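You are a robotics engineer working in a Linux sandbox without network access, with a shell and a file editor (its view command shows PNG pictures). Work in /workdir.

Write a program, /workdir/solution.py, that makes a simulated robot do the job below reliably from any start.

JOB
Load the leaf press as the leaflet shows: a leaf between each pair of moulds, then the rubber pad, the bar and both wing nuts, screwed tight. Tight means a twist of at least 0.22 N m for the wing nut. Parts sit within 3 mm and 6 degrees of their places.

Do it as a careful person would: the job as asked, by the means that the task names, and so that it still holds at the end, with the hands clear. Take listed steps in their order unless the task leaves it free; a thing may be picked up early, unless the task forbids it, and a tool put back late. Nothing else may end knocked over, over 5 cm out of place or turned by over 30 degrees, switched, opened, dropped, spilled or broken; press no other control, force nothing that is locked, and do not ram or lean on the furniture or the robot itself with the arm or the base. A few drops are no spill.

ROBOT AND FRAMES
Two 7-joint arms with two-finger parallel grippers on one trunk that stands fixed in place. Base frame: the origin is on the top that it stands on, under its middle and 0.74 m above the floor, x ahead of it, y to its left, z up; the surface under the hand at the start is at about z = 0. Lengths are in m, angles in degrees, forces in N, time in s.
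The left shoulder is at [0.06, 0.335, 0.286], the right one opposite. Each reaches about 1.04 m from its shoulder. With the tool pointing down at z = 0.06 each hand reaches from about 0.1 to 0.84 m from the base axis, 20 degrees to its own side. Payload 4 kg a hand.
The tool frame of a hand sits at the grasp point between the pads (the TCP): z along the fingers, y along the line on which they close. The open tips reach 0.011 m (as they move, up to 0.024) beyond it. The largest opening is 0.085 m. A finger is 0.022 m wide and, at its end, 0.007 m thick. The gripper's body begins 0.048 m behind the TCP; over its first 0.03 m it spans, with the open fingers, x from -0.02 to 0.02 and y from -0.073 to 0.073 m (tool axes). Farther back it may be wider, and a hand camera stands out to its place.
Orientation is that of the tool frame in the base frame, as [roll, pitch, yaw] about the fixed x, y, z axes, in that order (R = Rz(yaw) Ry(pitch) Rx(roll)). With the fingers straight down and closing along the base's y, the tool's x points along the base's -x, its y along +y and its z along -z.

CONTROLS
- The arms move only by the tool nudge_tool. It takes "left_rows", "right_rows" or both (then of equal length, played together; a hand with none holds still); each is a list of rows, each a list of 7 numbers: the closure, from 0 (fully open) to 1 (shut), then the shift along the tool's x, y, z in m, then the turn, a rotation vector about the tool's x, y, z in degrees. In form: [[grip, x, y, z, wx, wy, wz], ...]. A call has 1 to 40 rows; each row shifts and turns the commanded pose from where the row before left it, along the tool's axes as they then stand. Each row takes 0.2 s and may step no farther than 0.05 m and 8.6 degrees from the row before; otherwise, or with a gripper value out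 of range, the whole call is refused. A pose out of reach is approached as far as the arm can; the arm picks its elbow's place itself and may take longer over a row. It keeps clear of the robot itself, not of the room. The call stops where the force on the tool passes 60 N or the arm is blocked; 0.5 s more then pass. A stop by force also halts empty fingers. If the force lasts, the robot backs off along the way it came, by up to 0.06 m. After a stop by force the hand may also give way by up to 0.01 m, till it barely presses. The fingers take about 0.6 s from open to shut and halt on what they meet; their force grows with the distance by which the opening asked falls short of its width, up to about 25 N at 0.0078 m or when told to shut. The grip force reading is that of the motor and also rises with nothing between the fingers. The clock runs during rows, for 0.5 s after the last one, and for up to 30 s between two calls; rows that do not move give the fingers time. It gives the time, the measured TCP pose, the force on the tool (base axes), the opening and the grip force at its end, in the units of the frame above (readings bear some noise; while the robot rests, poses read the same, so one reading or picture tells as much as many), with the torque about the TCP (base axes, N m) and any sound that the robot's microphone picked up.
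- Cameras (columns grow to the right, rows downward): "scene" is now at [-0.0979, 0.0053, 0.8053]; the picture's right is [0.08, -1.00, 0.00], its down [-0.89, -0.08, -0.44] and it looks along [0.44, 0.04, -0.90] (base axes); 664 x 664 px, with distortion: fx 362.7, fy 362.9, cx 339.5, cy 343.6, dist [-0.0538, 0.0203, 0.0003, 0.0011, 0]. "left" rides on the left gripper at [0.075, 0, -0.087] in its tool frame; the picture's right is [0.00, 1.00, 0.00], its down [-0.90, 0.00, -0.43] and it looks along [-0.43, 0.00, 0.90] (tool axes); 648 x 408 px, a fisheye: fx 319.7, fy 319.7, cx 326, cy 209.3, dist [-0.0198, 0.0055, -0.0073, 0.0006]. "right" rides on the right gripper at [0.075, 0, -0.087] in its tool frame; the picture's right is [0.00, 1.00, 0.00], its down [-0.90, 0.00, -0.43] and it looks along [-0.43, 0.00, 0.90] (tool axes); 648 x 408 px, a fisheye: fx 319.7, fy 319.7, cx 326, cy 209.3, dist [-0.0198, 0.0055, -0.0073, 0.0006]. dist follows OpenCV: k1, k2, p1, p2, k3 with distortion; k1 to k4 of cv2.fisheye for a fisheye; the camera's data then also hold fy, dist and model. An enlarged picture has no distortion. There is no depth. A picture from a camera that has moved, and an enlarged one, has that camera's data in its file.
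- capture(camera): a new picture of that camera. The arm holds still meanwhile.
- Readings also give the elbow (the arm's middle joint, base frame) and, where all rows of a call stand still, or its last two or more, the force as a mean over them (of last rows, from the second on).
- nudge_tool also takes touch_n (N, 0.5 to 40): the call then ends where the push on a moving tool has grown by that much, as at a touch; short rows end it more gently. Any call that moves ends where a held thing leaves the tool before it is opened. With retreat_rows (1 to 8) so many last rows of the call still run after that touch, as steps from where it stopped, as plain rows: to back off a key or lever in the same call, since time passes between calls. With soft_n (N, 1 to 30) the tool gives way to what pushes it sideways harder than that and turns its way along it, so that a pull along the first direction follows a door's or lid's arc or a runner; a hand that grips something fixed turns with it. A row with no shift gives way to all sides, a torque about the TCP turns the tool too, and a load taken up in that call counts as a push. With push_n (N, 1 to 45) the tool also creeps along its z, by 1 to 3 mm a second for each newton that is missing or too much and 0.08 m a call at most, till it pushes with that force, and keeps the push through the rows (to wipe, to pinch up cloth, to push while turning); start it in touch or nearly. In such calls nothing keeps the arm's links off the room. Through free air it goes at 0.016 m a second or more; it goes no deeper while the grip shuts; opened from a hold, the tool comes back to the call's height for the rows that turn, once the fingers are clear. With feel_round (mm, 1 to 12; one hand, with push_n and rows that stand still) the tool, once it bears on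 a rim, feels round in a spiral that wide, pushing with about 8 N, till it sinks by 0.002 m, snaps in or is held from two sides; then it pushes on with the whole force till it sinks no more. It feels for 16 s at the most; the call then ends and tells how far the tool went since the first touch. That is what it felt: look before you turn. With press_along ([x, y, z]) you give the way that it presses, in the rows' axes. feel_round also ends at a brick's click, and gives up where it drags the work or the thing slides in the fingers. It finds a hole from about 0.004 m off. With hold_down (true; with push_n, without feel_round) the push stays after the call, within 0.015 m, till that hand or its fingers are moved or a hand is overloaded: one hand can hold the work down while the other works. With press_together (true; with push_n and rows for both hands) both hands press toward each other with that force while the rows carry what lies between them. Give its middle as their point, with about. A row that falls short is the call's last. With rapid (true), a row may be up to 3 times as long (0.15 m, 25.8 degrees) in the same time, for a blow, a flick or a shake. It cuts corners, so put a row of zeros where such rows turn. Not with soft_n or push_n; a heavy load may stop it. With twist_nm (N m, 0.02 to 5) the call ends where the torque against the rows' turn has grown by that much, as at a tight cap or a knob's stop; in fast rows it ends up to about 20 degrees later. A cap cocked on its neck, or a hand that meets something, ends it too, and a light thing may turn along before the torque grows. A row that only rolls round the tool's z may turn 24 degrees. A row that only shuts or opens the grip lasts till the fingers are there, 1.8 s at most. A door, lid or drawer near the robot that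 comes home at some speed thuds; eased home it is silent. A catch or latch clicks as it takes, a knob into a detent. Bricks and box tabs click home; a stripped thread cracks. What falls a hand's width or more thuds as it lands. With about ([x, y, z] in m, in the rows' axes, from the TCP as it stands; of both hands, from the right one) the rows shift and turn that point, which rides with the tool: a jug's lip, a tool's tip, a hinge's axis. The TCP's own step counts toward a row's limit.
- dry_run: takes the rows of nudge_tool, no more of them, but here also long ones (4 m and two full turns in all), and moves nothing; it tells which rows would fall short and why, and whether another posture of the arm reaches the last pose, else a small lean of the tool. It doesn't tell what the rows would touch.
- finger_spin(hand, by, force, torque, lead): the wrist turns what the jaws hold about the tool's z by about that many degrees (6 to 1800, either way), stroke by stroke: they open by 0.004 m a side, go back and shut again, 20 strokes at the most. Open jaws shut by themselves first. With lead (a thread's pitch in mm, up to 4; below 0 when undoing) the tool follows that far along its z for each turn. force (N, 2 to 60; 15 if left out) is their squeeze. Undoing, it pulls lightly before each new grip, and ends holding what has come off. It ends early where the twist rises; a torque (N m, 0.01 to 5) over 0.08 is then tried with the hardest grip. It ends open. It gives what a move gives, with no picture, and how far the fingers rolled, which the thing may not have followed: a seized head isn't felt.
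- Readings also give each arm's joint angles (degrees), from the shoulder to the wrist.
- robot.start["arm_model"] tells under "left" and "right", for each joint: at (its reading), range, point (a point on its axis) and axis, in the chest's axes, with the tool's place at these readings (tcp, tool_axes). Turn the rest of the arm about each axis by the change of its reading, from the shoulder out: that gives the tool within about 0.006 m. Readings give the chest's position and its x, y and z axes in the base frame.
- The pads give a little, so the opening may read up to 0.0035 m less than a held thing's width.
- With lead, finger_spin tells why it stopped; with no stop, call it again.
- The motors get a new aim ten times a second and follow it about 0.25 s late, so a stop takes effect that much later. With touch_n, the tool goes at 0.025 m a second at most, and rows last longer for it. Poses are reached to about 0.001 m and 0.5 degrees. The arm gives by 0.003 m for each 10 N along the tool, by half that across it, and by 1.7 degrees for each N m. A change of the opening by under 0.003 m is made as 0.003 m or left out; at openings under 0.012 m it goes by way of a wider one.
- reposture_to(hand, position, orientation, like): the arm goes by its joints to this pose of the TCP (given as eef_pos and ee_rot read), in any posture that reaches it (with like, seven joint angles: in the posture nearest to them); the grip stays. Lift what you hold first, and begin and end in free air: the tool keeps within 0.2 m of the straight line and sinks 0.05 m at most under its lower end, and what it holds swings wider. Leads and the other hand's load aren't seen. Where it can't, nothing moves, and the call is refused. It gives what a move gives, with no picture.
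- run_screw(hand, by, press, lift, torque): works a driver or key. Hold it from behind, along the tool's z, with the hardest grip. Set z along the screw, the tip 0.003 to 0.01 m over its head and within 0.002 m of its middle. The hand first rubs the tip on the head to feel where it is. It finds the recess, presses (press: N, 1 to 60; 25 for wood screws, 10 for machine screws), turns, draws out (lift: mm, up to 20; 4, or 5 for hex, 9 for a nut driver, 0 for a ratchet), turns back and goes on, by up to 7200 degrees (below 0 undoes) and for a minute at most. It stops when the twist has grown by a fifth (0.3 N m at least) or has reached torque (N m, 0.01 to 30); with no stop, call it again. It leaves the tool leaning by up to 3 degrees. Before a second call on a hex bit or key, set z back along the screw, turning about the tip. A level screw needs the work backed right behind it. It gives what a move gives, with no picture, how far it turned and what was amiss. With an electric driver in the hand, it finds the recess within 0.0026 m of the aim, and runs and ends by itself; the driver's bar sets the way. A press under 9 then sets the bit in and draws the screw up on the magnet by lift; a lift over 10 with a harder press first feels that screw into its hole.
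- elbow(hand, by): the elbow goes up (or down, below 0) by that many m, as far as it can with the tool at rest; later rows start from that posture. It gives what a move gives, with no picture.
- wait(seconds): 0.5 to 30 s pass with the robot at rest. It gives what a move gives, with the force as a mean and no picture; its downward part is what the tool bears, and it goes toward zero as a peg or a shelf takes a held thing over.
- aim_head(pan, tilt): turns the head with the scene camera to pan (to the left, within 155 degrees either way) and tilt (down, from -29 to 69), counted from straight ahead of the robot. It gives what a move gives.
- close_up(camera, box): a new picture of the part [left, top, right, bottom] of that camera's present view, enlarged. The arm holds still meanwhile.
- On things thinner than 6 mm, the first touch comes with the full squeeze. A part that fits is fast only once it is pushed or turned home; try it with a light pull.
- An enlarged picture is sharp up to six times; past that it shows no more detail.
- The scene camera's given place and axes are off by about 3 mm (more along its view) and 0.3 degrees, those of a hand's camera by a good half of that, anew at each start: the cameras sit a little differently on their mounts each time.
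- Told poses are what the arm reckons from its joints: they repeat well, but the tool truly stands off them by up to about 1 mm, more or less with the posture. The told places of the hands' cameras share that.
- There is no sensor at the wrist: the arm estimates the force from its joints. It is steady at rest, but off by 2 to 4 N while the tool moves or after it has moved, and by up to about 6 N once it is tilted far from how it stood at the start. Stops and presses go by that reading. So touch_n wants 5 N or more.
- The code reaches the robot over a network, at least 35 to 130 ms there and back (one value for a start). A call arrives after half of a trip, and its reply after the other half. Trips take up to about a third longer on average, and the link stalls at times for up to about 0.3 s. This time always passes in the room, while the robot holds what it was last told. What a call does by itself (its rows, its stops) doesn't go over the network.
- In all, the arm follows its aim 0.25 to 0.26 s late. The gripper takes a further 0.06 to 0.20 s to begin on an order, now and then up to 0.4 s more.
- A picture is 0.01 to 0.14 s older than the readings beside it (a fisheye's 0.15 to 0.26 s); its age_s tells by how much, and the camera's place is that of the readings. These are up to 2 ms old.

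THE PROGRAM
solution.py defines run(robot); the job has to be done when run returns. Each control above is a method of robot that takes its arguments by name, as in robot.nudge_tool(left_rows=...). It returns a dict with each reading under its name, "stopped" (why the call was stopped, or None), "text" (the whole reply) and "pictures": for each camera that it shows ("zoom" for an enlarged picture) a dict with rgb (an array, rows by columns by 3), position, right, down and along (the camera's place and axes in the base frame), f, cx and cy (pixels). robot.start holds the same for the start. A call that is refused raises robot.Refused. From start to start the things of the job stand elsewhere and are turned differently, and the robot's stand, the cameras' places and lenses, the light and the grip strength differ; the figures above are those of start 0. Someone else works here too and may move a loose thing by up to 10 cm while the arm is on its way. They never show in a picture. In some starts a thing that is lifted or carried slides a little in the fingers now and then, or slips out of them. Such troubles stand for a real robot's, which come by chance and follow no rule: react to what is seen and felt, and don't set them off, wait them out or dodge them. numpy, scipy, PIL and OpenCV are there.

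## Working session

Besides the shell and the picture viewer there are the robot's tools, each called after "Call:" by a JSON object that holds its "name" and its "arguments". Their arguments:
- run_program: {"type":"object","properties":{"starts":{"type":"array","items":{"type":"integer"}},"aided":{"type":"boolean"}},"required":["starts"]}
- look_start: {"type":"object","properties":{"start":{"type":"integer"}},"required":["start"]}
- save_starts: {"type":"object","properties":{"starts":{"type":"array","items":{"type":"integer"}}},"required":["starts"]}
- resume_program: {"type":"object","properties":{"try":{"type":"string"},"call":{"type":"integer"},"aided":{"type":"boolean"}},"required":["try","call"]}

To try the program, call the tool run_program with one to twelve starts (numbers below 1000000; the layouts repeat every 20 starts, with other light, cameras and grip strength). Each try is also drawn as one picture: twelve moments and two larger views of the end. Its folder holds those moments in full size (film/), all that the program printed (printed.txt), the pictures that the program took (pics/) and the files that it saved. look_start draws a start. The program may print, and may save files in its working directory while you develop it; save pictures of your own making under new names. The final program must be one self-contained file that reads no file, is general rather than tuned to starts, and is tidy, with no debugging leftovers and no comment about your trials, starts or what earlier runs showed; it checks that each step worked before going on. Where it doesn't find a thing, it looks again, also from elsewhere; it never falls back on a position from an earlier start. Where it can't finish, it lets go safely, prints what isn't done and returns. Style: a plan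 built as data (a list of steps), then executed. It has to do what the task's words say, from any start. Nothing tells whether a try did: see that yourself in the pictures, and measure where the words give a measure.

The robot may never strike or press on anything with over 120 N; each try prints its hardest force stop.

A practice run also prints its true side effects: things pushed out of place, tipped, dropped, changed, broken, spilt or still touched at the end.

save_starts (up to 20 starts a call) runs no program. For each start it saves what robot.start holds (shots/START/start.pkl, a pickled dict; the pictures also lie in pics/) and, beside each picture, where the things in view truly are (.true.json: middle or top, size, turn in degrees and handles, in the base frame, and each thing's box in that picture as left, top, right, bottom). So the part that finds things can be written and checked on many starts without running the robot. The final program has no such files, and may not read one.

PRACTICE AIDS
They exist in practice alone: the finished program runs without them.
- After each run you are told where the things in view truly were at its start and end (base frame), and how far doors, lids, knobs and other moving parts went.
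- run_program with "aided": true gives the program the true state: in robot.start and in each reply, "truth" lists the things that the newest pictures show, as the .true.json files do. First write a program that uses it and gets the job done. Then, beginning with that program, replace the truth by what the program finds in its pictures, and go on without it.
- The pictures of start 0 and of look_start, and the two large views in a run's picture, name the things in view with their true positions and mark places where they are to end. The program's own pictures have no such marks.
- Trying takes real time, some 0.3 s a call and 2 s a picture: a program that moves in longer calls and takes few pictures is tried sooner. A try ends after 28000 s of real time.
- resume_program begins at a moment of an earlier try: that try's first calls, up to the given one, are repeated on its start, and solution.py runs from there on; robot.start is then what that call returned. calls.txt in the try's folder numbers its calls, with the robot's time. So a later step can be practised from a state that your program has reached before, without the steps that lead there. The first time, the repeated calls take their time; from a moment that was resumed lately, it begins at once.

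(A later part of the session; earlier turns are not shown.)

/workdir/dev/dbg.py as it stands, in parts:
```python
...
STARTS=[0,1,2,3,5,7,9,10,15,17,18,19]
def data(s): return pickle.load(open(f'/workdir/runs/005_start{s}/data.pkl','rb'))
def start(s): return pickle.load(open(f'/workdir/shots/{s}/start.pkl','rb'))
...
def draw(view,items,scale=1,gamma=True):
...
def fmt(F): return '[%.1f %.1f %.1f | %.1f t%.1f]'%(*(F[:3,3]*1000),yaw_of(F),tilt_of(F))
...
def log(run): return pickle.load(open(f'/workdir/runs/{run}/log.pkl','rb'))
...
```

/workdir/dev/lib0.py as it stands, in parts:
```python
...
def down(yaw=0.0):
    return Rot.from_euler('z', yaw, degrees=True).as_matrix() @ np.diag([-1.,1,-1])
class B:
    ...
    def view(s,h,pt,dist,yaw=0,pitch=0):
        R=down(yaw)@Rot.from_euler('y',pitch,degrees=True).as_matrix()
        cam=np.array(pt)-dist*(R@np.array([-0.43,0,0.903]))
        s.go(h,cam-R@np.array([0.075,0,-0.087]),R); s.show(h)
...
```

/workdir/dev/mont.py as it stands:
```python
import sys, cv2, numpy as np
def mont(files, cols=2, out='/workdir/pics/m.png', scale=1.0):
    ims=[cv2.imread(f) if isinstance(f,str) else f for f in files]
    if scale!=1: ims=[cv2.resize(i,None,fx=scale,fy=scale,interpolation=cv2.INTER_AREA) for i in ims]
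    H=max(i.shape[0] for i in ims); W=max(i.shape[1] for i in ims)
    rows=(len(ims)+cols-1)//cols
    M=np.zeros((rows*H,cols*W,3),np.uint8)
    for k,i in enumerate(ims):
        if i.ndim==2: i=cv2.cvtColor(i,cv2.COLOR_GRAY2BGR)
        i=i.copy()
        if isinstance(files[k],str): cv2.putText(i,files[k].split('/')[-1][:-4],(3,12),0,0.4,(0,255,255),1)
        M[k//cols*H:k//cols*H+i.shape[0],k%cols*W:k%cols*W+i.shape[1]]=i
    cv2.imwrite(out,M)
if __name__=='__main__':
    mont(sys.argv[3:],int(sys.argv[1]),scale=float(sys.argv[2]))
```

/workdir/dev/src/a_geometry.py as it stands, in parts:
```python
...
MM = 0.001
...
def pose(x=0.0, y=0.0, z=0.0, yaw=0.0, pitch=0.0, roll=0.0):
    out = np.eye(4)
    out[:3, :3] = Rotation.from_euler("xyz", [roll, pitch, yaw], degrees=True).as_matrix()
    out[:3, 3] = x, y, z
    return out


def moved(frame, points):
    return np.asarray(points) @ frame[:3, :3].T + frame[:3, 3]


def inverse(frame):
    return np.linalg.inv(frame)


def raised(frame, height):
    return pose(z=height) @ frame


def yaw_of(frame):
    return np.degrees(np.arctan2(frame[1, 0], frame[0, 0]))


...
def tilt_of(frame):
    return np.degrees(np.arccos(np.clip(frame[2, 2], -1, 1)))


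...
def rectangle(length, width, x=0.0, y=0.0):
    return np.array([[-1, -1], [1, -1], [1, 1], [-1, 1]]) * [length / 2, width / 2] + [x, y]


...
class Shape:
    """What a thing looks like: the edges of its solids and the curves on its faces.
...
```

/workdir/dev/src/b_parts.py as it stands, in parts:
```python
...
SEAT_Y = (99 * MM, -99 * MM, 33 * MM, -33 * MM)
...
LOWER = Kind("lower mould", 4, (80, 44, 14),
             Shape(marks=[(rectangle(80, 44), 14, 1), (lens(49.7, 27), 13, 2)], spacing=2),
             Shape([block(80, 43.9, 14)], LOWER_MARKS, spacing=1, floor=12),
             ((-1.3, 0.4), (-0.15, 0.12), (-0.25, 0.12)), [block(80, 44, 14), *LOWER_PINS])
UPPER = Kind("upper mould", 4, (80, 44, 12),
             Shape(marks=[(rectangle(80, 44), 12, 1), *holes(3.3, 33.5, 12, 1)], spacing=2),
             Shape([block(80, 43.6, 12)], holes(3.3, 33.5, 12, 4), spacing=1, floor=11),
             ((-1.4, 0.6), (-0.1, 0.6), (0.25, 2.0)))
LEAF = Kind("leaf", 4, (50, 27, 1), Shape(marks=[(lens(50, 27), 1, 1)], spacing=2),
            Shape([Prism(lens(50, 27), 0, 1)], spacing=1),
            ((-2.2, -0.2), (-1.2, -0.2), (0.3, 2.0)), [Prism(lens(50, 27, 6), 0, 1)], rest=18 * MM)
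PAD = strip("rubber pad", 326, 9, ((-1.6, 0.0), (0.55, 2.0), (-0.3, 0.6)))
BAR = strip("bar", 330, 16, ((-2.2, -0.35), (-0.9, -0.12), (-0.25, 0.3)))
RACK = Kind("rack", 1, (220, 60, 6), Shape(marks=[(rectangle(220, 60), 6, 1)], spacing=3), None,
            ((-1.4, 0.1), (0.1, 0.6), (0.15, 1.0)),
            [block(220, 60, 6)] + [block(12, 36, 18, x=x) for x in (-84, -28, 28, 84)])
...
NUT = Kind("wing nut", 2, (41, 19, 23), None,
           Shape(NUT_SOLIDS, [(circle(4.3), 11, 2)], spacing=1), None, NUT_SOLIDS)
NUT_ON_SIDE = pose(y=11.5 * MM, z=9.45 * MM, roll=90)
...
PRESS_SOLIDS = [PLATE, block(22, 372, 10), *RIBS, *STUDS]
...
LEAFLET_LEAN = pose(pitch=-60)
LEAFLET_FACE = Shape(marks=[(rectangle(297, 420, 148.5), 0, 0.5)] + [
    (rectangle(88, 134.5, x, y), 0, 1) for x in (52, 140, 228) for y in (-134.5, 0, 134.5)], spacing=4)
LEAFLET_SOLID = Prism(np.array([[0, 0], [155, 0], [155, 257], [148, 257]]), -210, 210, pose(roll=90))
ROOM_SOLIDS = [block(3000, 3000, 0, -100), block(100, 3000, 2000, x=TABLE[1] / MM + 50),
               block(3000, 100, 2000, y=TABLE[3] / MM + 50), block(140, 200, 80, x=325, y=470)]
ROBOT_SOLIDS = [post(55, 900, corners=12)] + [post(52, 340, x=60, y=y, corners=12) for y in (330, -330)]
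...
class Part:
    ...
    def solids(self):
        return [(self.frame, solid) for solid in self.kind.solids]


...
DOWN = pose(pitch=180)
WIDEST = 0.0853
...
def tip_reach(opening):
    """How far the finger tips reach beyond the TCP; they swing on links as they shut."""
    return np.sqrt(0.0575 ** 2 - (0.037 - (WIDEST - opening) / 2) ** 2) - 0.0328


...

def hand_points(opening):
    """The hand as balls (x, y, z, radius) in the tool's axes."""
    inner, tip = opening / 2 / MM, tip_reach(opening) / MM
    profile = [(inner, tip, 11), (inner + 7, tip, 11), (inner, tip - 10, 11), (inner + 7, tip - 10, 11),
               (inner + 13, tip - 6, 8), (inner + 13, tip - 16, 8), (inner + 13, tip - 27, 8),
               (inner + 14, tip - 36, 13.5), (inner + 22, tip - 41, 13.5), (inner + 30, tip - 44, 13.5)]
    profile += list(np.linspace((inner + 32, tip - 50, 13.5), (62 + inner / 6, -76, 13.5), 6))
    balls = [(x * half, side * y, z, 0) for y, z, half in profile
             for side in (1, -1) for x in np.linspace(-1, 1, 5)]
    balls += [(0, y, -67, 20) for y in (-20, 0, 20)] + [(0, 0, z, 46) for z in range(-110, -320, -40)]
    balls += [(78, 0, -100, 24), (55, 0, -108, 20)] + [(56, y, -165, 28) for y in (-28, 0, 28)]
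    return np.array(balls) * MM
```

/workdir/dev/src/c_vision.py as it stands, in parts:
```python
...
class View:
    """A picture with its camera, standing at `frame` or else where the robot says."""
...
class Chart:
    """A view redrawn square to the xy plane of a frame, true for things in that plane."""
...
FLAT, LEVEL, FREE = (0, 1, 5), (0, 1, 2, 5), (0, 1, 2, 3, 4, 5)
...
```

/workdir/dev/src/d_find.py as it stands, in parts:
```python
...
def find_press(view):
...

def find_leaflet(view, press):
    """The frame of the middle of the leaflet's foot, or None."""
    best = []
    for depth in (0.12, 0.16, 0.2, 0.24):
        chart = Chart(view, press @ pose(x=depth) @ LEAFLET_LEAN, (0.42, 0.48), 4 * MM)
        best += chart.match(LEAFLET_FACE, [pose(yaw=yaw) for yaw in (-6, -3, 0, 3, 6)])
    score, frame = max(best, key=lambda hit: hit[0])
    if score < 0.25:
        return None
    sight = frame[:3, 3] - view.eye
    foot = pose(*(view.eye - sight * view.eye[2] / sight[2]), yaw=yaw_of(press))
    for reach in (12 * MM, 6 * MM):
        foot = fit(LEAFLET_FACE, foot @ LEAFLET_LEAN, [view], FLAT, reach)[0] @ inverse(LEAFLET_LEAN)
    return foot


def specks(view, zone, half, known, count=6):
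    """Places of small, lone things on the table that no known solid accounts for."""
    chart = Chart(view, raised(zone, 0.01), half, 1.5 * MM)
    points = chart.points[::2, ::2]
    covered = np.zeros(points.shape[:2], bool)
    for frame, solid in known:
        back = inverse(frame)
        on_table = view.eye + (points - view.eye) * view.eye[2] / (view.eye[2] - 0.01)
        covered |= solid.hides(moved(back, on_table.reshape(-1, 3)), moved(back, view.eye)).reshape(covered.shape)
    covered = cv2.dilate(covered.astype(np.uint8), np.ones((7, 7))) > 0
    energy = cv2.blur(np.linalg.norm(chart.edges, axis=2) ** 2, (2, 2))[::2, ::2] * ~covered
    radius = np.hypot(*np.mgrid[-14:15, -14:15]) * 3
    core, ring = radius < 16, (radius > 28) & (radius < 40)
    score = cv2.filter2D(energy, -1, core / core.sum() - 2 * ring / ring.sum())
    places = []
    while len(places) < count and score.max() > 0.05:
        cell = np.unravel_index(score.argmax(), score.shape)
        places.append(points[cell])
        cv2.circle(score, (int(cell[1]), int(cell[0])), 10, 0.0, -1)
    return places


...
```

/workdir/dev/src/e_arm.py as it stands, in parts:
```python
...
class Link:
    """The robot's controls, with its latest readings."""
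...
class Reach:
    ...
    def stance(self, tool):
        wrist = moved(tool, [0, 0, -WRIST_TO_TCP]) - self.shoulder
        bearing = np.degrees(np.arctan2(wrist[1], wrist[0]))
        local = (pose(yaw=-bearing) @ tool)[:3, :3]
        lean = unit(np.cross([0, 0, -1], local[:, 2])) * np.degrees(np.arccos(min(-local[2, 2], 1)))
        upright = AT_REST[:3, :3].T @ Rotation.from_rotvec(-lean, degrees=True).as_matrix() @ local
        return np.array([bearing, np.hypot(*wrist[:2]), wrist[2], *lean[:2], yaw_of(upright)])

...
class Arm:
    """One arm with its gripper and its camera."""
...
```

View /workdir/pics/m.png

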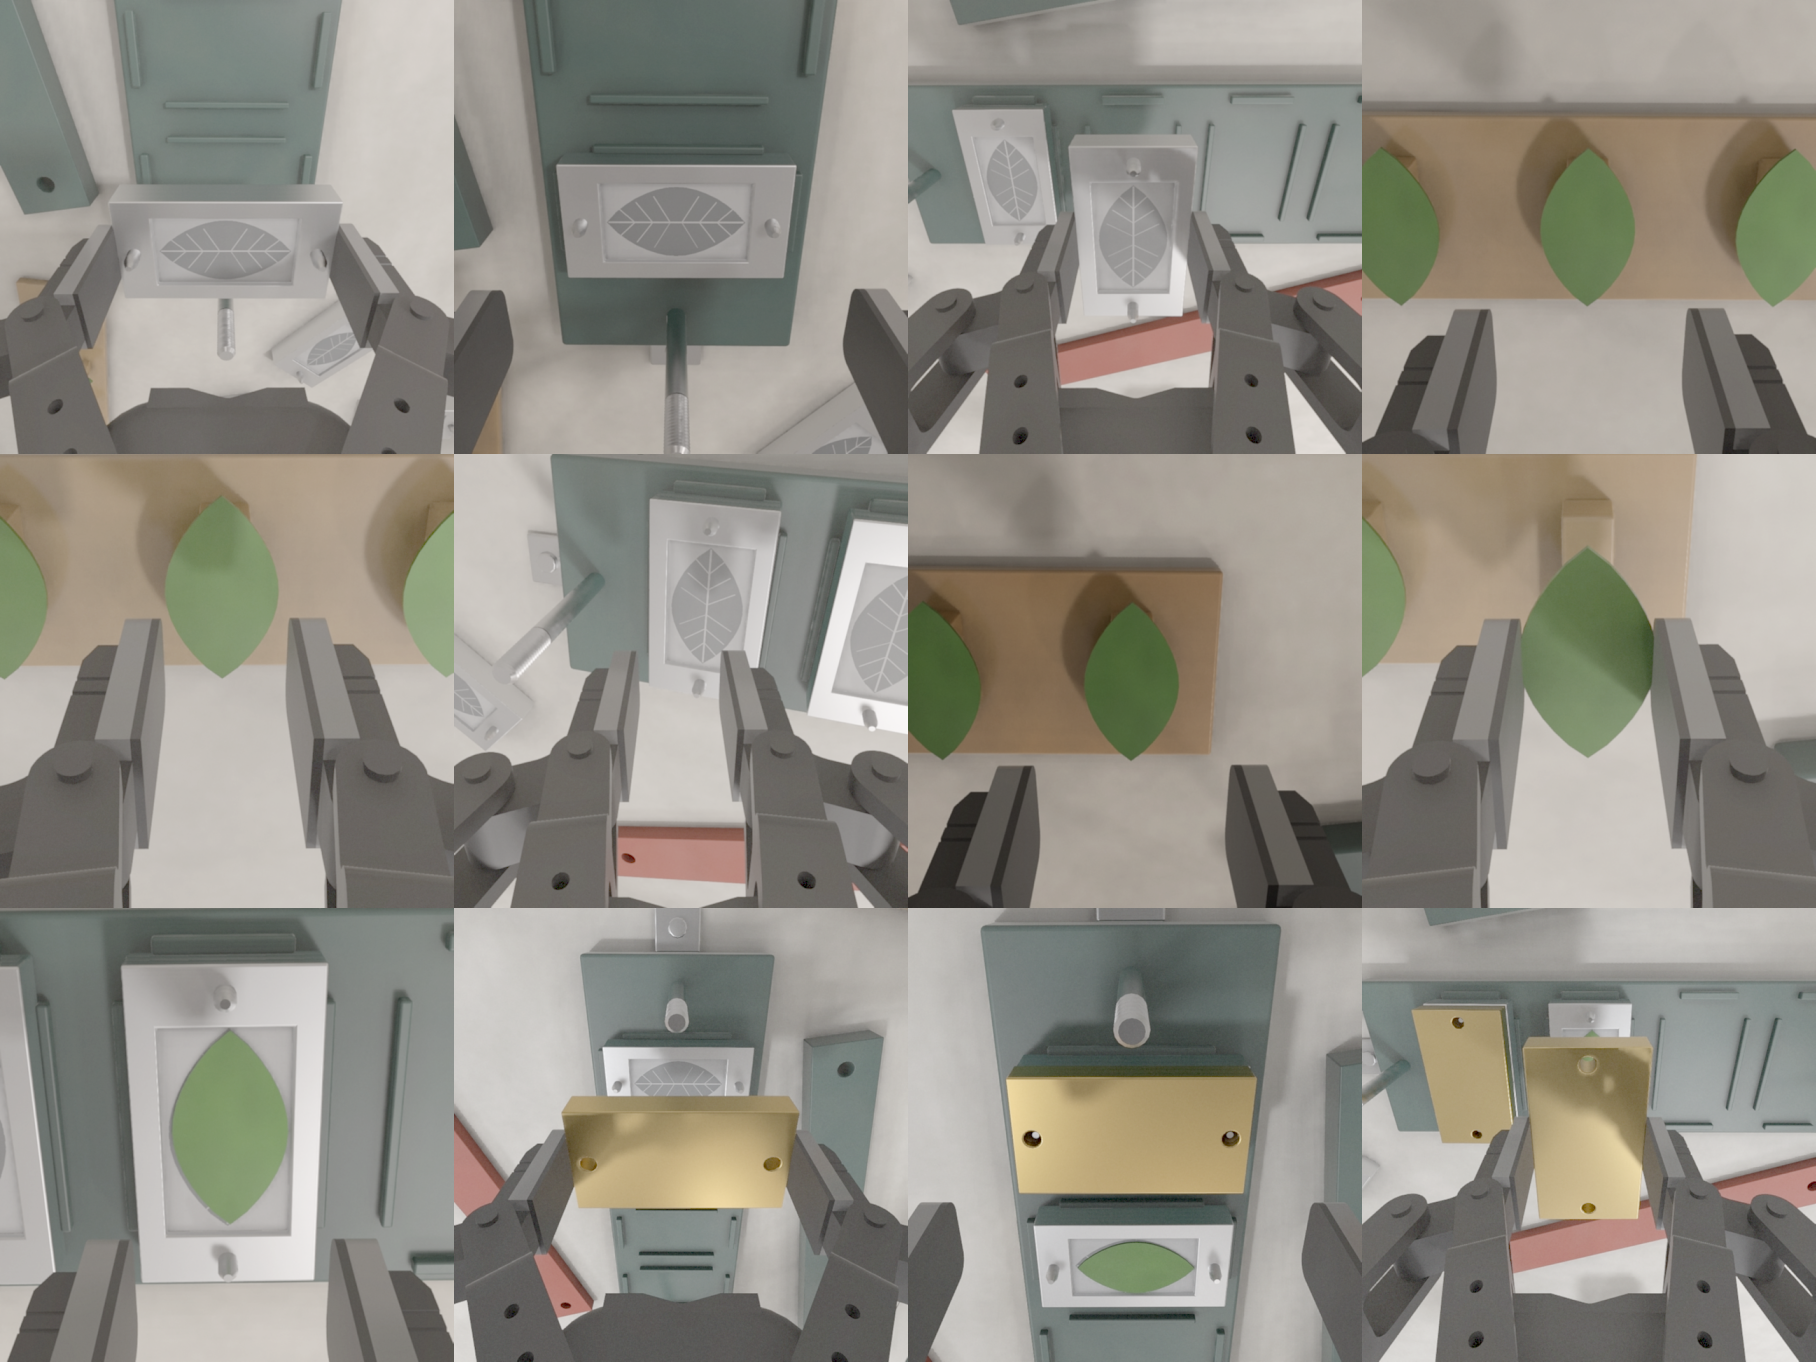

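```bash
cd /workdir
python3 - <<'E'
f='/workdir/dev/src/b_parts.py'; s=open(f).read()
a=s.index("def hand_points")
s=s[:a]+'''def hand_balls(opening):
    """The hand as balls (x, y, z, radius) in the tool's axes."""
    inner, tip = opening / 2 / MM, tip_reach(opening) / MM
    corners = np.array([(inner, tip, 9), (inner + 7, tip, 9), (inner + 13, tip - 6, 8),
                        (inner + 13, tip - 27, 8), (inner + 14, tip - 36, 13.5),
                        (inner + 31, tip - 45, 13.5), (62 + inner / 6, -76, 13.5)])
    profile = [(inner, tip - 4, 11), (inner + 7, tip - 4, 11), (inner + 7, tip - 12, 11)]
    for a, b in zip(corners, corners[1:]):
        profile += list(np.linspace(a, b, int(abs(b[0] - a[0]) / 4 + abs(b[1] - a[1]) / 12) + 2))
    balls = [(x * half, side * y, z, 0) for y, z, half in profile
             for side in (1, -1) for x in np.linspace(-1, 1, 5)]
    balls += [(0, y, -67, 20) for y in (-20, 0, 20)] + [(0, 0, z, 46) for z in range(-110, -320, -40)]
    balls += [(78, 0, -100, 24), (55, 0, -108, 20)] + [(56, y, -165, 28) for y in (-28, 0, 28)]
    return np.array(balls) * MM
'''
s=s.replace('''        return [(self.frame, solid) for solid in self.kind.solids]
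''','''        return [(self.frame, solid) for solid in self.kind.solids]
''')
open(f,'w').write(s)
E
cat > dev/src/f_planner.py <<'E'
# ---------------------------------------------------------------- choosing grips and routes

class Obstacles:
    """Solids, each with the frame it stands in, to measure clearances against."""

    def __init__(self, solids):
        normals = [solid.normals @ frame[:3, :3].T for frame, solid in solids]
        self.offsets = np.hstack([solid.offsets + turned @ frame[:3, 3]
                                  for (frame, solid), turned in zip(solids, normals)])
        self.first = np.cumsum([0] + [len(turned) for turned in normals[:-1]])
        self.normals = np.vstack(normals)

    def gaps(self, tools, balls):
        """The least gap to each solid of balls that ride on a tool through these frames."""
        least = np.inf
        for tool in tools:
            depth = self.normals @ moved(tool, balls[:, :3]).T - self.offsets[:, None]
            least = np.minimum(least, (np.maximum.reduceat(depth, self.first) - balls[:, 3]).min(1))
        return least


def part_balls(kind, frame):
    """Points over the underside of a part."""
    along = np.linspace(-0.5, 0.5, int(kind.length / 0.008) + 2) * kind.length
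    points = [(x, y * kind.width, 0) for x in along for y in np.linspace(-0.5, 0.5, 5)]
    return np.c_[moved(frame, points), np.zeros(len(points))]


@dataclass(eq=False)
class Grip:
    """Where the tool stands in a part's axes, how wide it holds, and how awkward that is."""
    tool: np.ndarray
    width: float
    slack: float
    cost: float


def grips_across(turn, width, tip, leans, offsets=(0,), cost=0.0, slacks=(12, 5)):
    """Grips on a level part with the finger tips `tip` over its underside (all in mm)."""
    grips = []
    for flip, lean, offset, slack in itertools.product((0, 180), leans, offsets, slacks):
        corner = 9 * abs(np.sin(np.radians(lean)))
        tips = pose(z=(tip + corner) * MM, yaw=turn + flip) @ pose(x=offset * MM) @ DOWN @ pose(pitch=lean)
        grips.append(Grip(tips @ pose(z=-tip_reach(width * MM)), width * MM, slack * MM,
                          cost + (lean / 20) ** 2 + abs(offset) / 10 + 0.5 * (slack < 8)))
    return grips


LEANS = (0, 12, -12, 24, -24, 34, -34)
GRIPS = {
    LOWER: grips_across(90, 80, 5.5, LEANS, slacks=[5]) + grips_across(0, 44, 5.5, LEANS, (0, 14, -14), 0.3),
    UPPER: grips_across(90, 80, 3, LEANS, slacks=[5]) + grips_across(0, 44, 3, LEANS, (0, 14, -14), 0.3),
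    LEAF: grips_across(0, 27, -4, (0, 12, -12)),
    PAD: grips_across(0, 40, 1.5, LEANS),
    BAR: grips_across(0, 40, 2.5, LEANS),
}


@dataclass(eq=False)
class Transfer:
    """A way to take a part and to put it down."""
    arm: Arm
    part: Part
    grip: Grip
    place: np.ndarray
    cost: float

    @property
    def pick(self):
        return self.part.frame @ self.grip.tool


def strain(arm, tool, obstacles, opening):
    """The cost of lowering a hand to a pose: high near joint limits and obstacles."""
    margin = min(arm.reach.margin(tool), arm.reach.margin(raised(tool, 0.07)))
    if margin < 4:
        return np.inf
    gaps = obstacles.gaps([raised(tool, height) for height in (0, 0.02, 0.045)], hand_balls(opening)) / MM
    if gaps.min() < 0.3:
        return np.inf
    crossing = max(0.0, -arm.outward * tool[1, 3]) / 0.1
    return (max(0, 40 - margin) / 20) ** 2 + np.sum(np.maximum(0, 7 - gaps) ** 2) / 25 + crossing ** 2


def best_transfer(arms, part, places, obstacles):
    """The cheapest way to bring a part to one of the places (frame, cost), or None."""
    best = None
    for grip, arm in itertools.product(sorted(GRIPS[part.kind], key=lambda g: g.cost), arms):
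        if best and grip.cost >= best.cost:
            break
        taking = grip.cost + strain(arm, part.frame @ grip.tool, obstacles, min(grip.width + grip.slack, WIDEST))
        for place, extra in places:
            if taking + extra < (best.cost if best else np.inf):
                cost = taking + extra + strain(arm, place @ grip.tool, obstacles, min(grip.width + 5 * MM, WIDEST))
                if cost < (best.cost if best else np.inf):
                    best = Transfer(arm, part, grip, place, cost)
    return best


def route(reach, start, goal, obstacles, balls):
    """Frames that lead up, across and down to a goal, as low as is safe."""
    wanted = min(0.02, obstacles.gaps([start, goal], balls).min() - MM)
    best = (-np.inf, None)
    for rise, tuck in itertools.product((0, 0.02, 0.04, 0.07, 0.11, 0.16), (0, 0.05, 0.11)):
        top = min(max(start[2, 3], goal[2, 3]), 0.2) + rise
        a, b = (reach.stance(raised(end, max(0, top - end[2, 3]))) for end in (start, goal))
        shares = np.linspace(0, 1, int(np.max(np.abs(b - a) / [4, 0.035, 0.035, 7, 7, 7.5])) + 2)
        stances = a + shares[:, None] * (b - a)
        stances[:, 1] -= np.clip(stances[:, 1] - 0.28, 0, tuck) * np.sin(np.pi * shares)
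        path = [reach.tool(stance) for stance in stances]
        gap = obstacles.gaps(path, balls).min()
        if gap >= wanted:
            return path + [goal]
        if gap > best[0] + MM:
            best = (gap, path + [goal])
    return best[1]
E
cat > /tmp/b.py <<'E'
exec(open('/workdir/dev/dbg.py').read())
import functools
hand_balls=functools.lru_cache(None)(hand_balls)
NAME={LOWER:'lower mould',UPPER:'upper mould',LEAF:'leaf blank',PAD:'rubber pad',BAR:'press bar'}
presses=pickle.load(open('/workdir/dev/press.pkl','rb')); print(type(presses),list(presses.items())[:1] if isinstance(presses,dict) else presses[:1])
E
python3 /tmp/b.py; python3 - <<'E'
import json,glob
print(glob.glob('/workdir/shots/3/pics/*'))
d=json.load(open('/workdir/shots/3/pics/000_scene.true.json')); print(str(d)[:700])
E
```

```text
<class 'dict'> [(0, array([[-0.02, -1.  ,  0.  ,  0.33],
       [ 1.  , -0.02,  0.  ,  0.03],
       [ 0.  ,  0.  ,  1.  ,  0.  ],
       [ 0.  ,  0.  ,  0.  ,  1.  ]]))]
['/workdir/shots/3/pics/000_scene.png', '/workdir/shots/3/pics/000_left.json', '/workdir/shots/3/pics/000_left.png', '/workdir/shots/3/pics/000_scene.json', '/workdir/shots/3/pics/000_scene.true.json', '/workdir/shots/3/pics/000_right.true.json', '/workdir/shots/3/pics/000_right.png', '/workdir/shots/3/pics/000_left.true.json', '/workdir/shots/3/pics/000_right.json']
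{'time_s': 0.0, 'things': [{'name': 'lower mould', 'centre': [0.259, 0.136, 0.011], 'size': [0.044, 0.08, 0.022], 'yaw': -91.0, 'tilt': 0, 'foot_top_z': [0.0, 0.022], 'box': [284, 341, 299, 366]}, {'name': 'leaf blank', 'centre': [0.462, 0.229, 0.019], 'size': [0.027, 0.049, 0.001], 'yaw': -85.0, 'tilt': 0, 'foot_top_z': [0.018, 0.019], 'box': [263, 295, 271, 307]}, {'name': 'upper mould', 'centre': [0.224, -0.321, 0.006], 'size': [0.044, 0.08, 0.012], 'yaw': -81.0, 'tilt': 0, 'foot_top_z': [0.0, 0.012], 'box': [421, 344, 443, 370]}, {'name': 'lower mould', 'centre': [0.144, 0.195, 0.011], 'size': [0.044, 0.08, 0.022], 'yaw': -117.0, 'tilt': 0, 'foot_top_z': [0.0, 0.022], 'box': [259, 373, 2
```

```bash
cd /workdir && cat > /tmp/b.py <<'E'
exec(open('/workdir/dev/dbg.py').read())
ims=[]
for s in (10,7,0,17,9,5):
    v=View(data(s)['log'][0]['pic']); press=find_press(v)
    c=Chart(v,press@pose(x=0.21)@LEAFLET_LEAN@pose(x=0.13),(0.22,0.4),1.4*MM)
    im=c.rgb[::-1,::-1,::-1]; im=np.clip(im*170/np.median(im),0,255).astype(np.uint8).copy()
    for y in range(-3,4): cv2.line(im,(int(286+y*0.1/0.0014),0),(int(286+y*0.1/0.0014),8),(0,0,255))
    cv2.line(im,(0,int(157+0.13/0.0014)),(20,int(157+0.13/0.0014)),(0,0,255))
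    ims.append(im)
mont(ims,3)
E
python3 /tmp/b.py
```

```text
(no output)
```

View /workdir/pics/m.png

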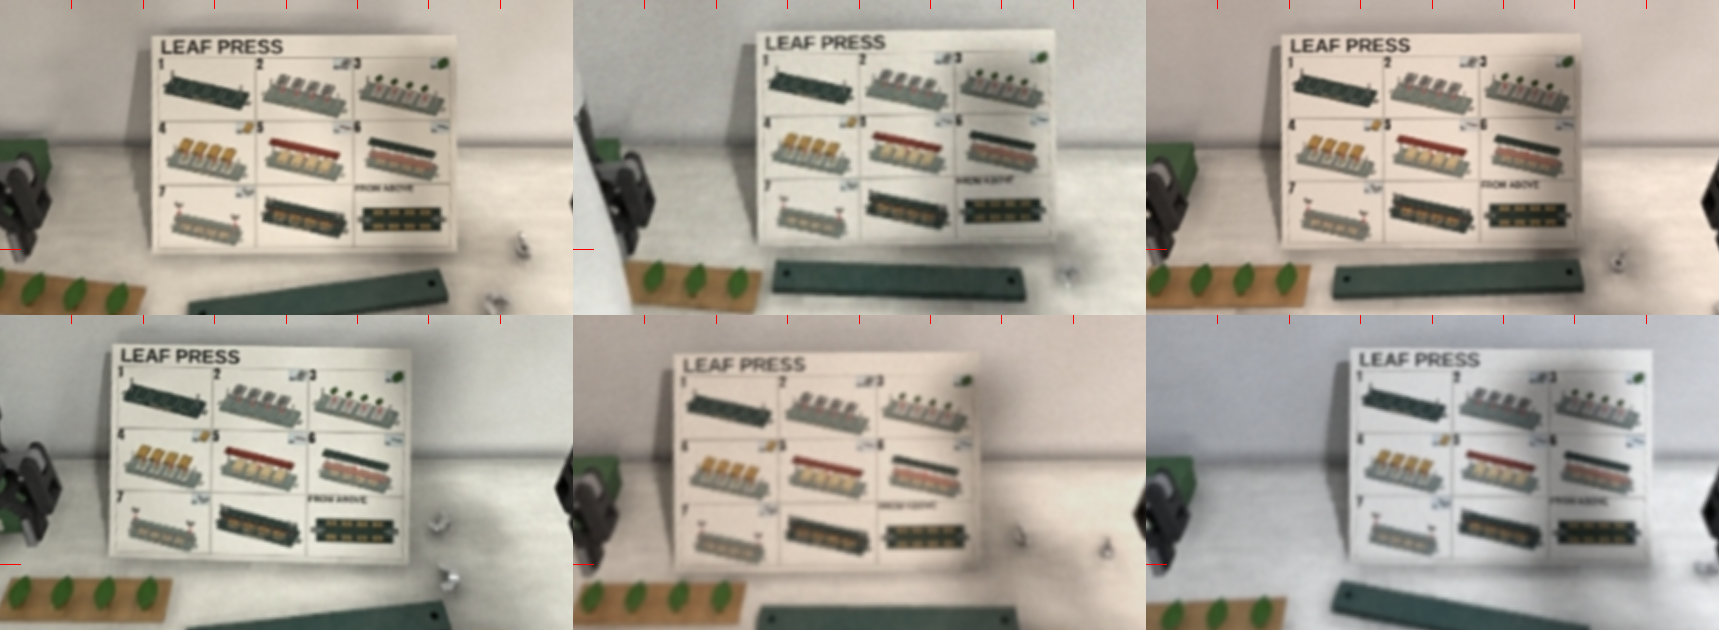

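```bash
cd /workdir && python3 - <<'E'
f='dev/src/b_parts.py'; s=open(f).read()
a=s.index("LEAFLET_FACE ="); b=s.index("LEAFLET_SOLID =")
s=s[:a]+'''LEAFLET_PRINT = [rectangle(18, 170, 283, 114)] + [
    rectangle(32, 112, x, y) for x in (44, 128, 218) for y in (-135, 0, 135)]
'''+s[b:]
open(f,'w').write(s)
f='dev/src/d_find.py'; s=open(f).read()
a=s.index("def find_leaflet"); b=s.index("def specks")
s=s[:a]+'''def find_leaflet(view, press):
    """The frame of the middle of the leaflet's foot, found by its print, or None."""
    step = 3
    chart = Chart(view, press @ pose(x=0.21) @ LEAFLET_LEAN @ pose(x=0.15), (0.27, 0.5), step * MM)
    tone = np.log(chart.rgb.mean(2) + 10)
    ink = np.clip(cv2.dilate(cv2.GaussianBlur(tone, (0, 0), 1.5), np.ones((15, 15))) - tone, 0, 0.7)
    pattern = np.zeros((300 // step, 420 // step), np.float32)
    for patch in LEAFLET_PRINT:
        cv2.fillPoly(pattern, [np.round((patch[:, ::-1] + [210, 0]) / step).astype(np.int32)], 1.0)
    scores = cv2.matchTemplate(ink, cv2.GaussianBlur(pattern, (0, 0), 2), cv2.TM_CCOEFF_NORMED)
    row, column = np.unravel_index(scores.argmax(), scores.shape)
    if scores.max() < 0.4:
        return None
    sight = chart.points[row, column + 210 // step] - view.eye
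    return pose(*(view.eye - sight * view.eye[2] / sight[2]), yaw=yaw_of(press))


'''+s[b:]
open(f,'w').write(s)
E
cat > /tmp/b.py <<'E'
exec(open('/workdir/dev/dbg.py').read())
exec(open('/workdir/dev/src/d_find.py').read().replace("if scores.max() < 0.4:","print('%.2f'%scores.max(),end=' ')\n    if scores.max() < 0.3:"))
ims=[]; out={}
for s in range(20):
    v=View(start(s)['pictures']['scene']); press=find_press(v); lf=find_leaflet(v,press)
    if s in STARTS:
        v=View(data(s)['log'][0]['pic']); press=find_press(v); lf=find_leaflet(v,press)
    print(s,fmt(press),None if lf is None else fmt(inverse(press)@lf)); out[s]=(press,lf)
    ims.append(draw(v,[] if lf is None else [(Shape([LEAFLET_SOLID],spacing=4),lf)])[110:400,170:520])
mont(ims,5); pickle.dump(out,open('/workdir/dev/press.pkl','wb'))
E
python3 /tmp/b.py
```

```text
0.40 0.62 0 [333.1 27.8 0.0 | 0.1 t0.0] [213.6 0.1 0.0 | -0.0 t0.0]
0.54 0.64 1 [332.4 -71.5 0.0 | -0.2 t0.0] [210.0 -21.0 0.0 | -0.0 t0.0]
0.44 0.67 2 [282.8 77.2 0.0 | 0.2 t0.0] [206.6 -9.2 0.0 | 0.0 t0.0]
0.56 0.64 3 [335.6 -76.5 0.0 | -0.1 t0.0] [217.2 14.6 0.0 | -0.0 t0.0]
0.51 4 [329.8 -69.5 0.0 | -0.4 t0.0] [217.1 14.7 -0.0 | -0.0 t0.0]
0.48 0.64 5 [337.0 21.6 0.0 | -0.4 t0.0] [213.6 -96.2 0.0 | -0.0 t0.0]
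0.46 6 [336.5 -72.2 0.0 | -0.4 t0.0] [224.5 29.6 0.0 | -0.0 t0.0]
0.43 0.65 7 [334.4 -17.6 0.0 | 0.3 t0.0] [220.7 -66.8 0.0 | -0.0 t0.0]
0.50 8 [284.7 31.5 0.0 | -0.1 t0.0] [210.0 -3.0 0.0 | -0.0 t0.0]
0.51 0.66 9 [338.5 30.8 0.0 | -0.3 t0.0] [202.9 44.5 0.0 | -0.0 t0.0]
0.45 0.64 10 [334.3 27.5 0.0 | 0.1 t0.0] [210.0 -24.0 0.0 | 0.0 t0.0]
0.50 11 [339.1 29.0 0.0 | 0.7 t0.0] [206.4 -0.1 0.0 | 0.0 t0.0]
0.41 12 [334.6 23.7 0.0 | -0.9 t0.0] [220.8 18.4 0.0 | 0.0 t0.0]
0.47 13 [337.3 -74.4 0.0 | 0.2 t0.0] [213.6 -45.4 0.0 | 0.0 t0.0]
0.46 14 [331.5 23.6 0.0 | -0.5 t0.0] [213.6 105.4 0.0 | -0.0 t0.0]
0.55 0.63 15 [337.1 74.8 0.0 | -0.3 t0.0] [217.2 -2.5 -0.0 | -0.0 t0.0]
0.51 16 [336.5 -74.6 0.0 | -0.1 t0.0] [228.1 -28.5 0.0 | -0.0 t0.0]
0.43 0.63 17 [288.2 26.4 0.0 | -0.1 t0.0] [216.8 36.4 0.0 | -0.0 t0.0]
0.48 0.60 18 [340.7 -73.0 0.0 | 0.7 t0.0] [228.1 35.3 0.0 | -0.0 t0.0]
0.56 0.67 19 [335.6 -69.1 0.0 | -0.2 t0.0] [213.6 35.9 0.0 | -0.0 t0.0]
```

View /workdir/pics/m.png

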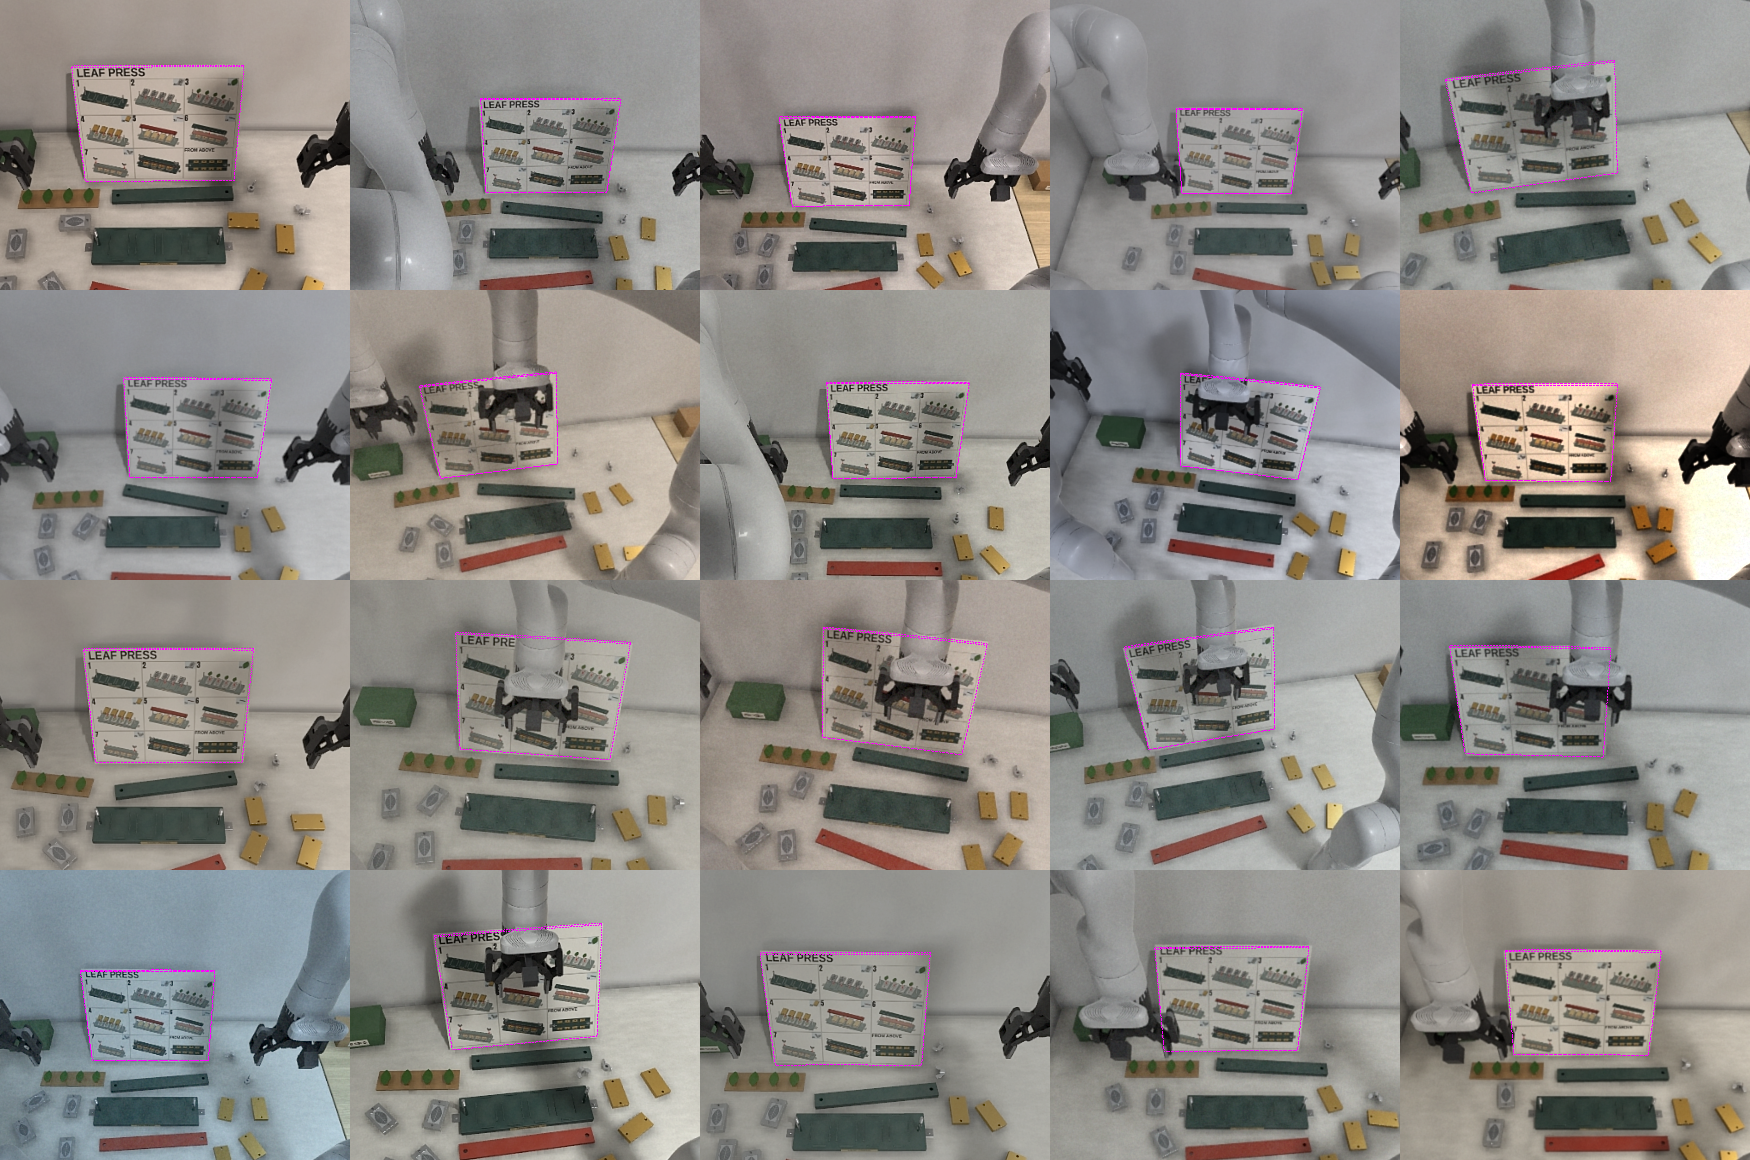

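```bash
cd /workdir && cat >> dev/dbg.py <<'E'
NAME={LOWER:'lower mould',UPPER:'upper mould',LEAF:'leaf blank',PAD:'rubber pad',BAR:'press bar',NUT:'wing nut'}
def things(s):
    out=[]
    for c in ('scene','left','right'):
        for t in json.load(open(f'/workdir/shots/{s}/pics/000_{c}.true.json'))['things']:
            if not any(t['centre']==o['centre'] for o in out): out.append(t)
    return out
def true_parts(T):
    P=[]
    for k,n in NAME.items():
        for t in T:
            if t['name']==n:
                F=pose(*t['centre'][:2],k.rest,yaw=t['yaw']+(90 if k.count==4 else 0))
                P.append(Part(k,F@NUT_ON_SIDE if t['tilt']>45 else F))
    L=[p.frame for p in P if p.kind is LEAF]
    if L: P.append(Part(RACK,pose(*np.mean([F[:2,3] for F in L],0),yaw=yaw_of(L[0])+90)))
    return P
E
cat > /tmp/b.py <<'E'
exec(open('/workdir/dev/dbg.py').read())
import functools
hand_balls=functools.lru_cache(None)(hand_balls)
PL=pickle.load(open('/workdir/dev/press.pkl','rb'))
def desc(t):
    g=t.grip; return '%s%d/%d/%d:%.1f'%(t.arm.side[0],g.width*1000,tilt_of(g.tool@DOWN),g.slack*1000,t.cost)
for s in range(20):
    class R: start=start(s)
    L=Link(R); arms=[Arm(L,'left'),Arm(L,'right')]; press,lf=PL[s]; loose=true_parts(things(s)); placed=[]; out=[]; t0=time.time()
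    steps=[(k,pose(0,y,z)) for k,z in ((LOWER,0.016),(LEAF,0.0355),(UPPER,0.03)) for y in SEAT_Y]+[(PAD,pose(z=0.042,yaw=90)),(BAR,pose(z=0.051,yaw=90))]
    for k,F in steps:
        places=[(press@F@pose(yaw=f),0) for f in (0,180)]
        if k is LEAF: places+=[(P@pose(z=0.016*np.sin(np.radians(abs(r))),roll=r),abs(r)/10) for P,_ in list(places) for r in (4,-4,7,-7)]
        ts=[]
        for p in [p for p in loose if p.kind is k]:
            ob=Obstacles([(press,x) for x in PRESS_SOLIDS+ROOM_SOLIDS]+[(np.eye(4),x) for x in ROBOT_SOLIDS]+[(lf,LEAFLET_SOLID)]+[x for q in loose+placed if q is not p for x in q.solids])
            t=best_transfer(arms,p,places,ob)
            if t: ts.append(t)
        if not ts: out.append(k.name[:2]+('--' if any(p.kind is k for p in loose) else '?')); placed.append(Part(k,press@F)); continue
        t=min(ts,key=lambda t:t.cost); loose.remove(t.part); placed.append(Part(k,press@F)); out.append(desc(t))
    print(s,' '.join(out),'%.0fs'%(time.time()-t0))
E
python3 /tmp/b.py
```

```text
0 l80/0/5:1.4 l80/0/5:2.2 l80/23/5:3.3 l44/23/12:3.7 l27/0/12:2.6 l27/0/12:3.1 l27/0/12:1.0 l27/0/12:1.0 r80/0/5:2.5 r80/0/5:1.1 r80/23/5:2.6 r44/23/12:3.6 l40/12/12:1.9 l40/0/12:0.9 13s
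1 l80/0/5:1.4 r80/0/5:4.1 l80/12/5:1.9 l80/23/5:3.9 l27/0/12:2.6 r27/0/12:4.0 l27/0/12:1.2 l27/0/12:2.1 r80/0/5:0.9 r80/12/5:2.6 r44/23/12:2.4 r44/34/12:4.0 r40/12/12:1.9 r40/0/12:0.8 17s
2 l80/12/5:1.8 l80/12/5:2.1 l44/23/12:3.8 l44/23/12:4.5 l27/0/12:2.7 l27/0/12:2.7 l27/0/12:1.0 l27/0/12:1.0 l80/12/5:3.7 r80/0/5:1.1 r44/12/12:3.0 r44/12/12:2.5 l40/12/12:2.0 l40/0/12:0.8 12s
3 l80/0/5:1.5 r80/0/5:3.2 l44/12/12:3.1 r80/0/5:5.2 l27/0/12:2.6 r27/0/12:3.0 l27/0/12:1.2 l27/0/12:2.2 r80/0/5:1.2 r80/23/5:2.5 r44/12/12:1.2 r44/23/12:2.6 r40/12/12:1.9 r40/0/12:0.8 20s
4 l80/0/5:1.4 r80/0/5:3.2 l80/12/5:1.9 l80/23/5:3.9 l27/0/12:2.6 r27/0/12:3.7 l27/0/12:1.2 l27/0/12:2.1 r80/0/5:0.9 r80/0/5:1.5 r80/12/5:1.7 r44/34/12:4.7 r40/12/12:1.9 r40/0/12:0.8 17s
5 l80/0/5:1.4 l80/0/5:2.1 l44/23/12:3.5 l80/23/5:5.6 l27/0/12:2.6 l27/0/12:3.2 l27/0/12:1.0 l27/0/12:1.1 r80/0/5:2.3 r80/0/5:1.5 r44/23/12:3.0 r44/34/12:4.0 l40/12/12:1.9 l40/0/12:0.9 15s
6 l80/0/5:1.4 r80/0/5:3.9 l80/0/5:2.3 l44/23/12:5.4 l27/0/12:2.6 r27/0/12:4.3 l27/0/12:1.2 l27/0/12:2.1 r80/0/5:0.9 r80/0/5:0.9 r44/34/12:4.0 r80/34/5:3.9 r40/12/12:1.9 r40/0/12:0.8 17s
7 l80/0/5:1.4 l80/0/5:3.3 l80/12/5:1.9 l80/23/5:3.4 l27/0/12:2.6 l27/0/12:3.9 l27/0/12:1.0 l27/0/12:1.3 r80/0/5:1.5 r80/23/5:2.4 r44/12/12:1.3 r44/34/12:4.6 r40/12/12:1.9 r40/0/12:0.8 17s
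8 l80/12/5:1.9 l44/12/12:4.3 l44/23/12:3.6 l44/34/12:6.6 l27/0/12:2.6 l27/0/12:3.1 l27/0/12:1.0 l27/0/12:1.0 r80/12/5:3.0 r80/12/5:1.3 r80/23/5:2.8 r44/23/12:3.1 l40/12/12:2.1 l40/0/12:0.9 14s
9 l80/0/5:1.4 l80/0/5:1.9 l44/12/12:3.1 l80/23/5:3.5 l27/0/12:2.6 l27/0/12:3.1 l27/0/12:1.0 l27/0/12:1.0 r80/0/5:2.5 r80/0/5:0.9 r80/12/5:2.1 r80/23/5:2.3 l40/12/12:1.9 l40/0/12:0.9 12s
10 l80/0/5:1.4 l80/0/5:2.3 l44/23/12:4.1 l44/34/12:5.3 l27/0/12:2.6 l27/0/12:3.1 l27/0/12:1.0 l27/0/12:1.0 r80/0/5:2.5 r80/12/5:1.2 r44/12/12:2.0 r44/23/12:2.4 l40/12/12:1.9 l40/0/12:0.9 14s
11 l80/0/5:1.4 l80/12/5:2.4 l44/23/12:3.6 l44/34/12:5.1 l27/0/12:2.6 l27/0/12:3.1 l27/0/12:1.0 l27/0/12:1.0 r80/0/5:2.5 r80/0/5:0.9 r80/12/5:2.3 r44/23/12:2.4 l40/12/12:1.9 r40/0/12:0.9 14s
12 l80/0/5:1.4 l80/12/5:3.2 l80/34/5:4.6 l44/34/12:5.2 l27/0/12:2.6 l27/0/12:3.2 l27/0/12:1.0 l27/0/12:1.0 r80/0/5:2.4 r80/0/5:0.9 r80/23/5:2.6 r44/23/12:2.4 l40/12/12:1.9 l40/0/12:0.9 16s
13 l80/0/5:1.4 r80/0/5:4.4 l80/0/5:1.7 l44/34/12:7.1 l27/0/12:2.6 r27/0/12:3.6 l27/0/12:1.2 l27/0/12:2.2 r80/0/5:0.9 r80/12/5:1.2 r44/23/12:2.6 r44/23/12:2.9 r40/12/12:1.9 r40/0/12:0.8 19s
14 l80/12/5:1.9 l80/23/5:3.5 l44/12/12:2.3 l44/23/12:3.9 l27/0/12:2.6 l27/0/12:3.2 l27/0/12:1.0 l27/0/12:1.0 r80/0/5:2.4 r80/0/5:1.0 r44/12/12:2.4 r44/23/12:3.6 l40/12/12:1.9 l40/0/12:0.9 17s
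15 l80/0/5:1.4 l80/0/5:1.6 l44/12/12:2.3 l44/23/12:4.3 l27/0/12:2.6 l27/0/12:2.7 l27/0/12:1.0 l27/0/12:1.0 l80/0/5:3.4 r80/0/5:0.9 r44/0/12:2.4 r44/23/12:2.5 l40/12/12:2.1 l40/0/12:0.8 13s
16 l80/0/5:1.4 r80/0/5:4.2 l80/0/5:1.7 l44/23/12:5.1 l27/0/12:2.6 r27/0/12:3.9 l27/0/12:1.2 l27/0/12:2.2 r80/0/5:0.9 r80/0/5:1.0 r80/23/5:2.3 r44/23/12:5.9 r40/12/5:4.2 r40/0/12:0.8 17s
17 l80/0/5:1.7 l80/12/5:2.5 l44/23/5:4.4 l44/23/12:4.9 l27/0/12:2.6 l27/0/12:3.1 l27/0/12:1.0 l27/0/12:1.0 r80/0/5:2.5 r80/12/5:1.3 r80/23/5:3.3 r44/34/12:3.9 l40/12/12:1.9 l40/0/12:0.9 16s
18 l80/0/5:1.4 r80/0/5:3.5 l80/0/5:1.5 r80/12/5:7.6 l27/0/12:2.6 r27/0/12:3.4 l27/0/12:1.2 l27/0/12:2.2 r80/0/5:0.9 r80/12/5:1.2 r44/12/12:2.1 r44/34/12:4.0 r40/12/12:1.9 r40/0/12:0.8 16s
19 l80/0/5:1.4 r80/0/5:2.2 l80/12/5:2.3 l80/23/5:3.9 l27/0/12:2.6 r27/0/12:3.6 l27/0/12:1.2 l27/0/12:2.1 r80/12/5:1.3 r80/0/5:1.6 r44/23/12:3.5 r44/23/12:3.6 r40/12/5:4.7 r40/0/12:0.8 13s
```

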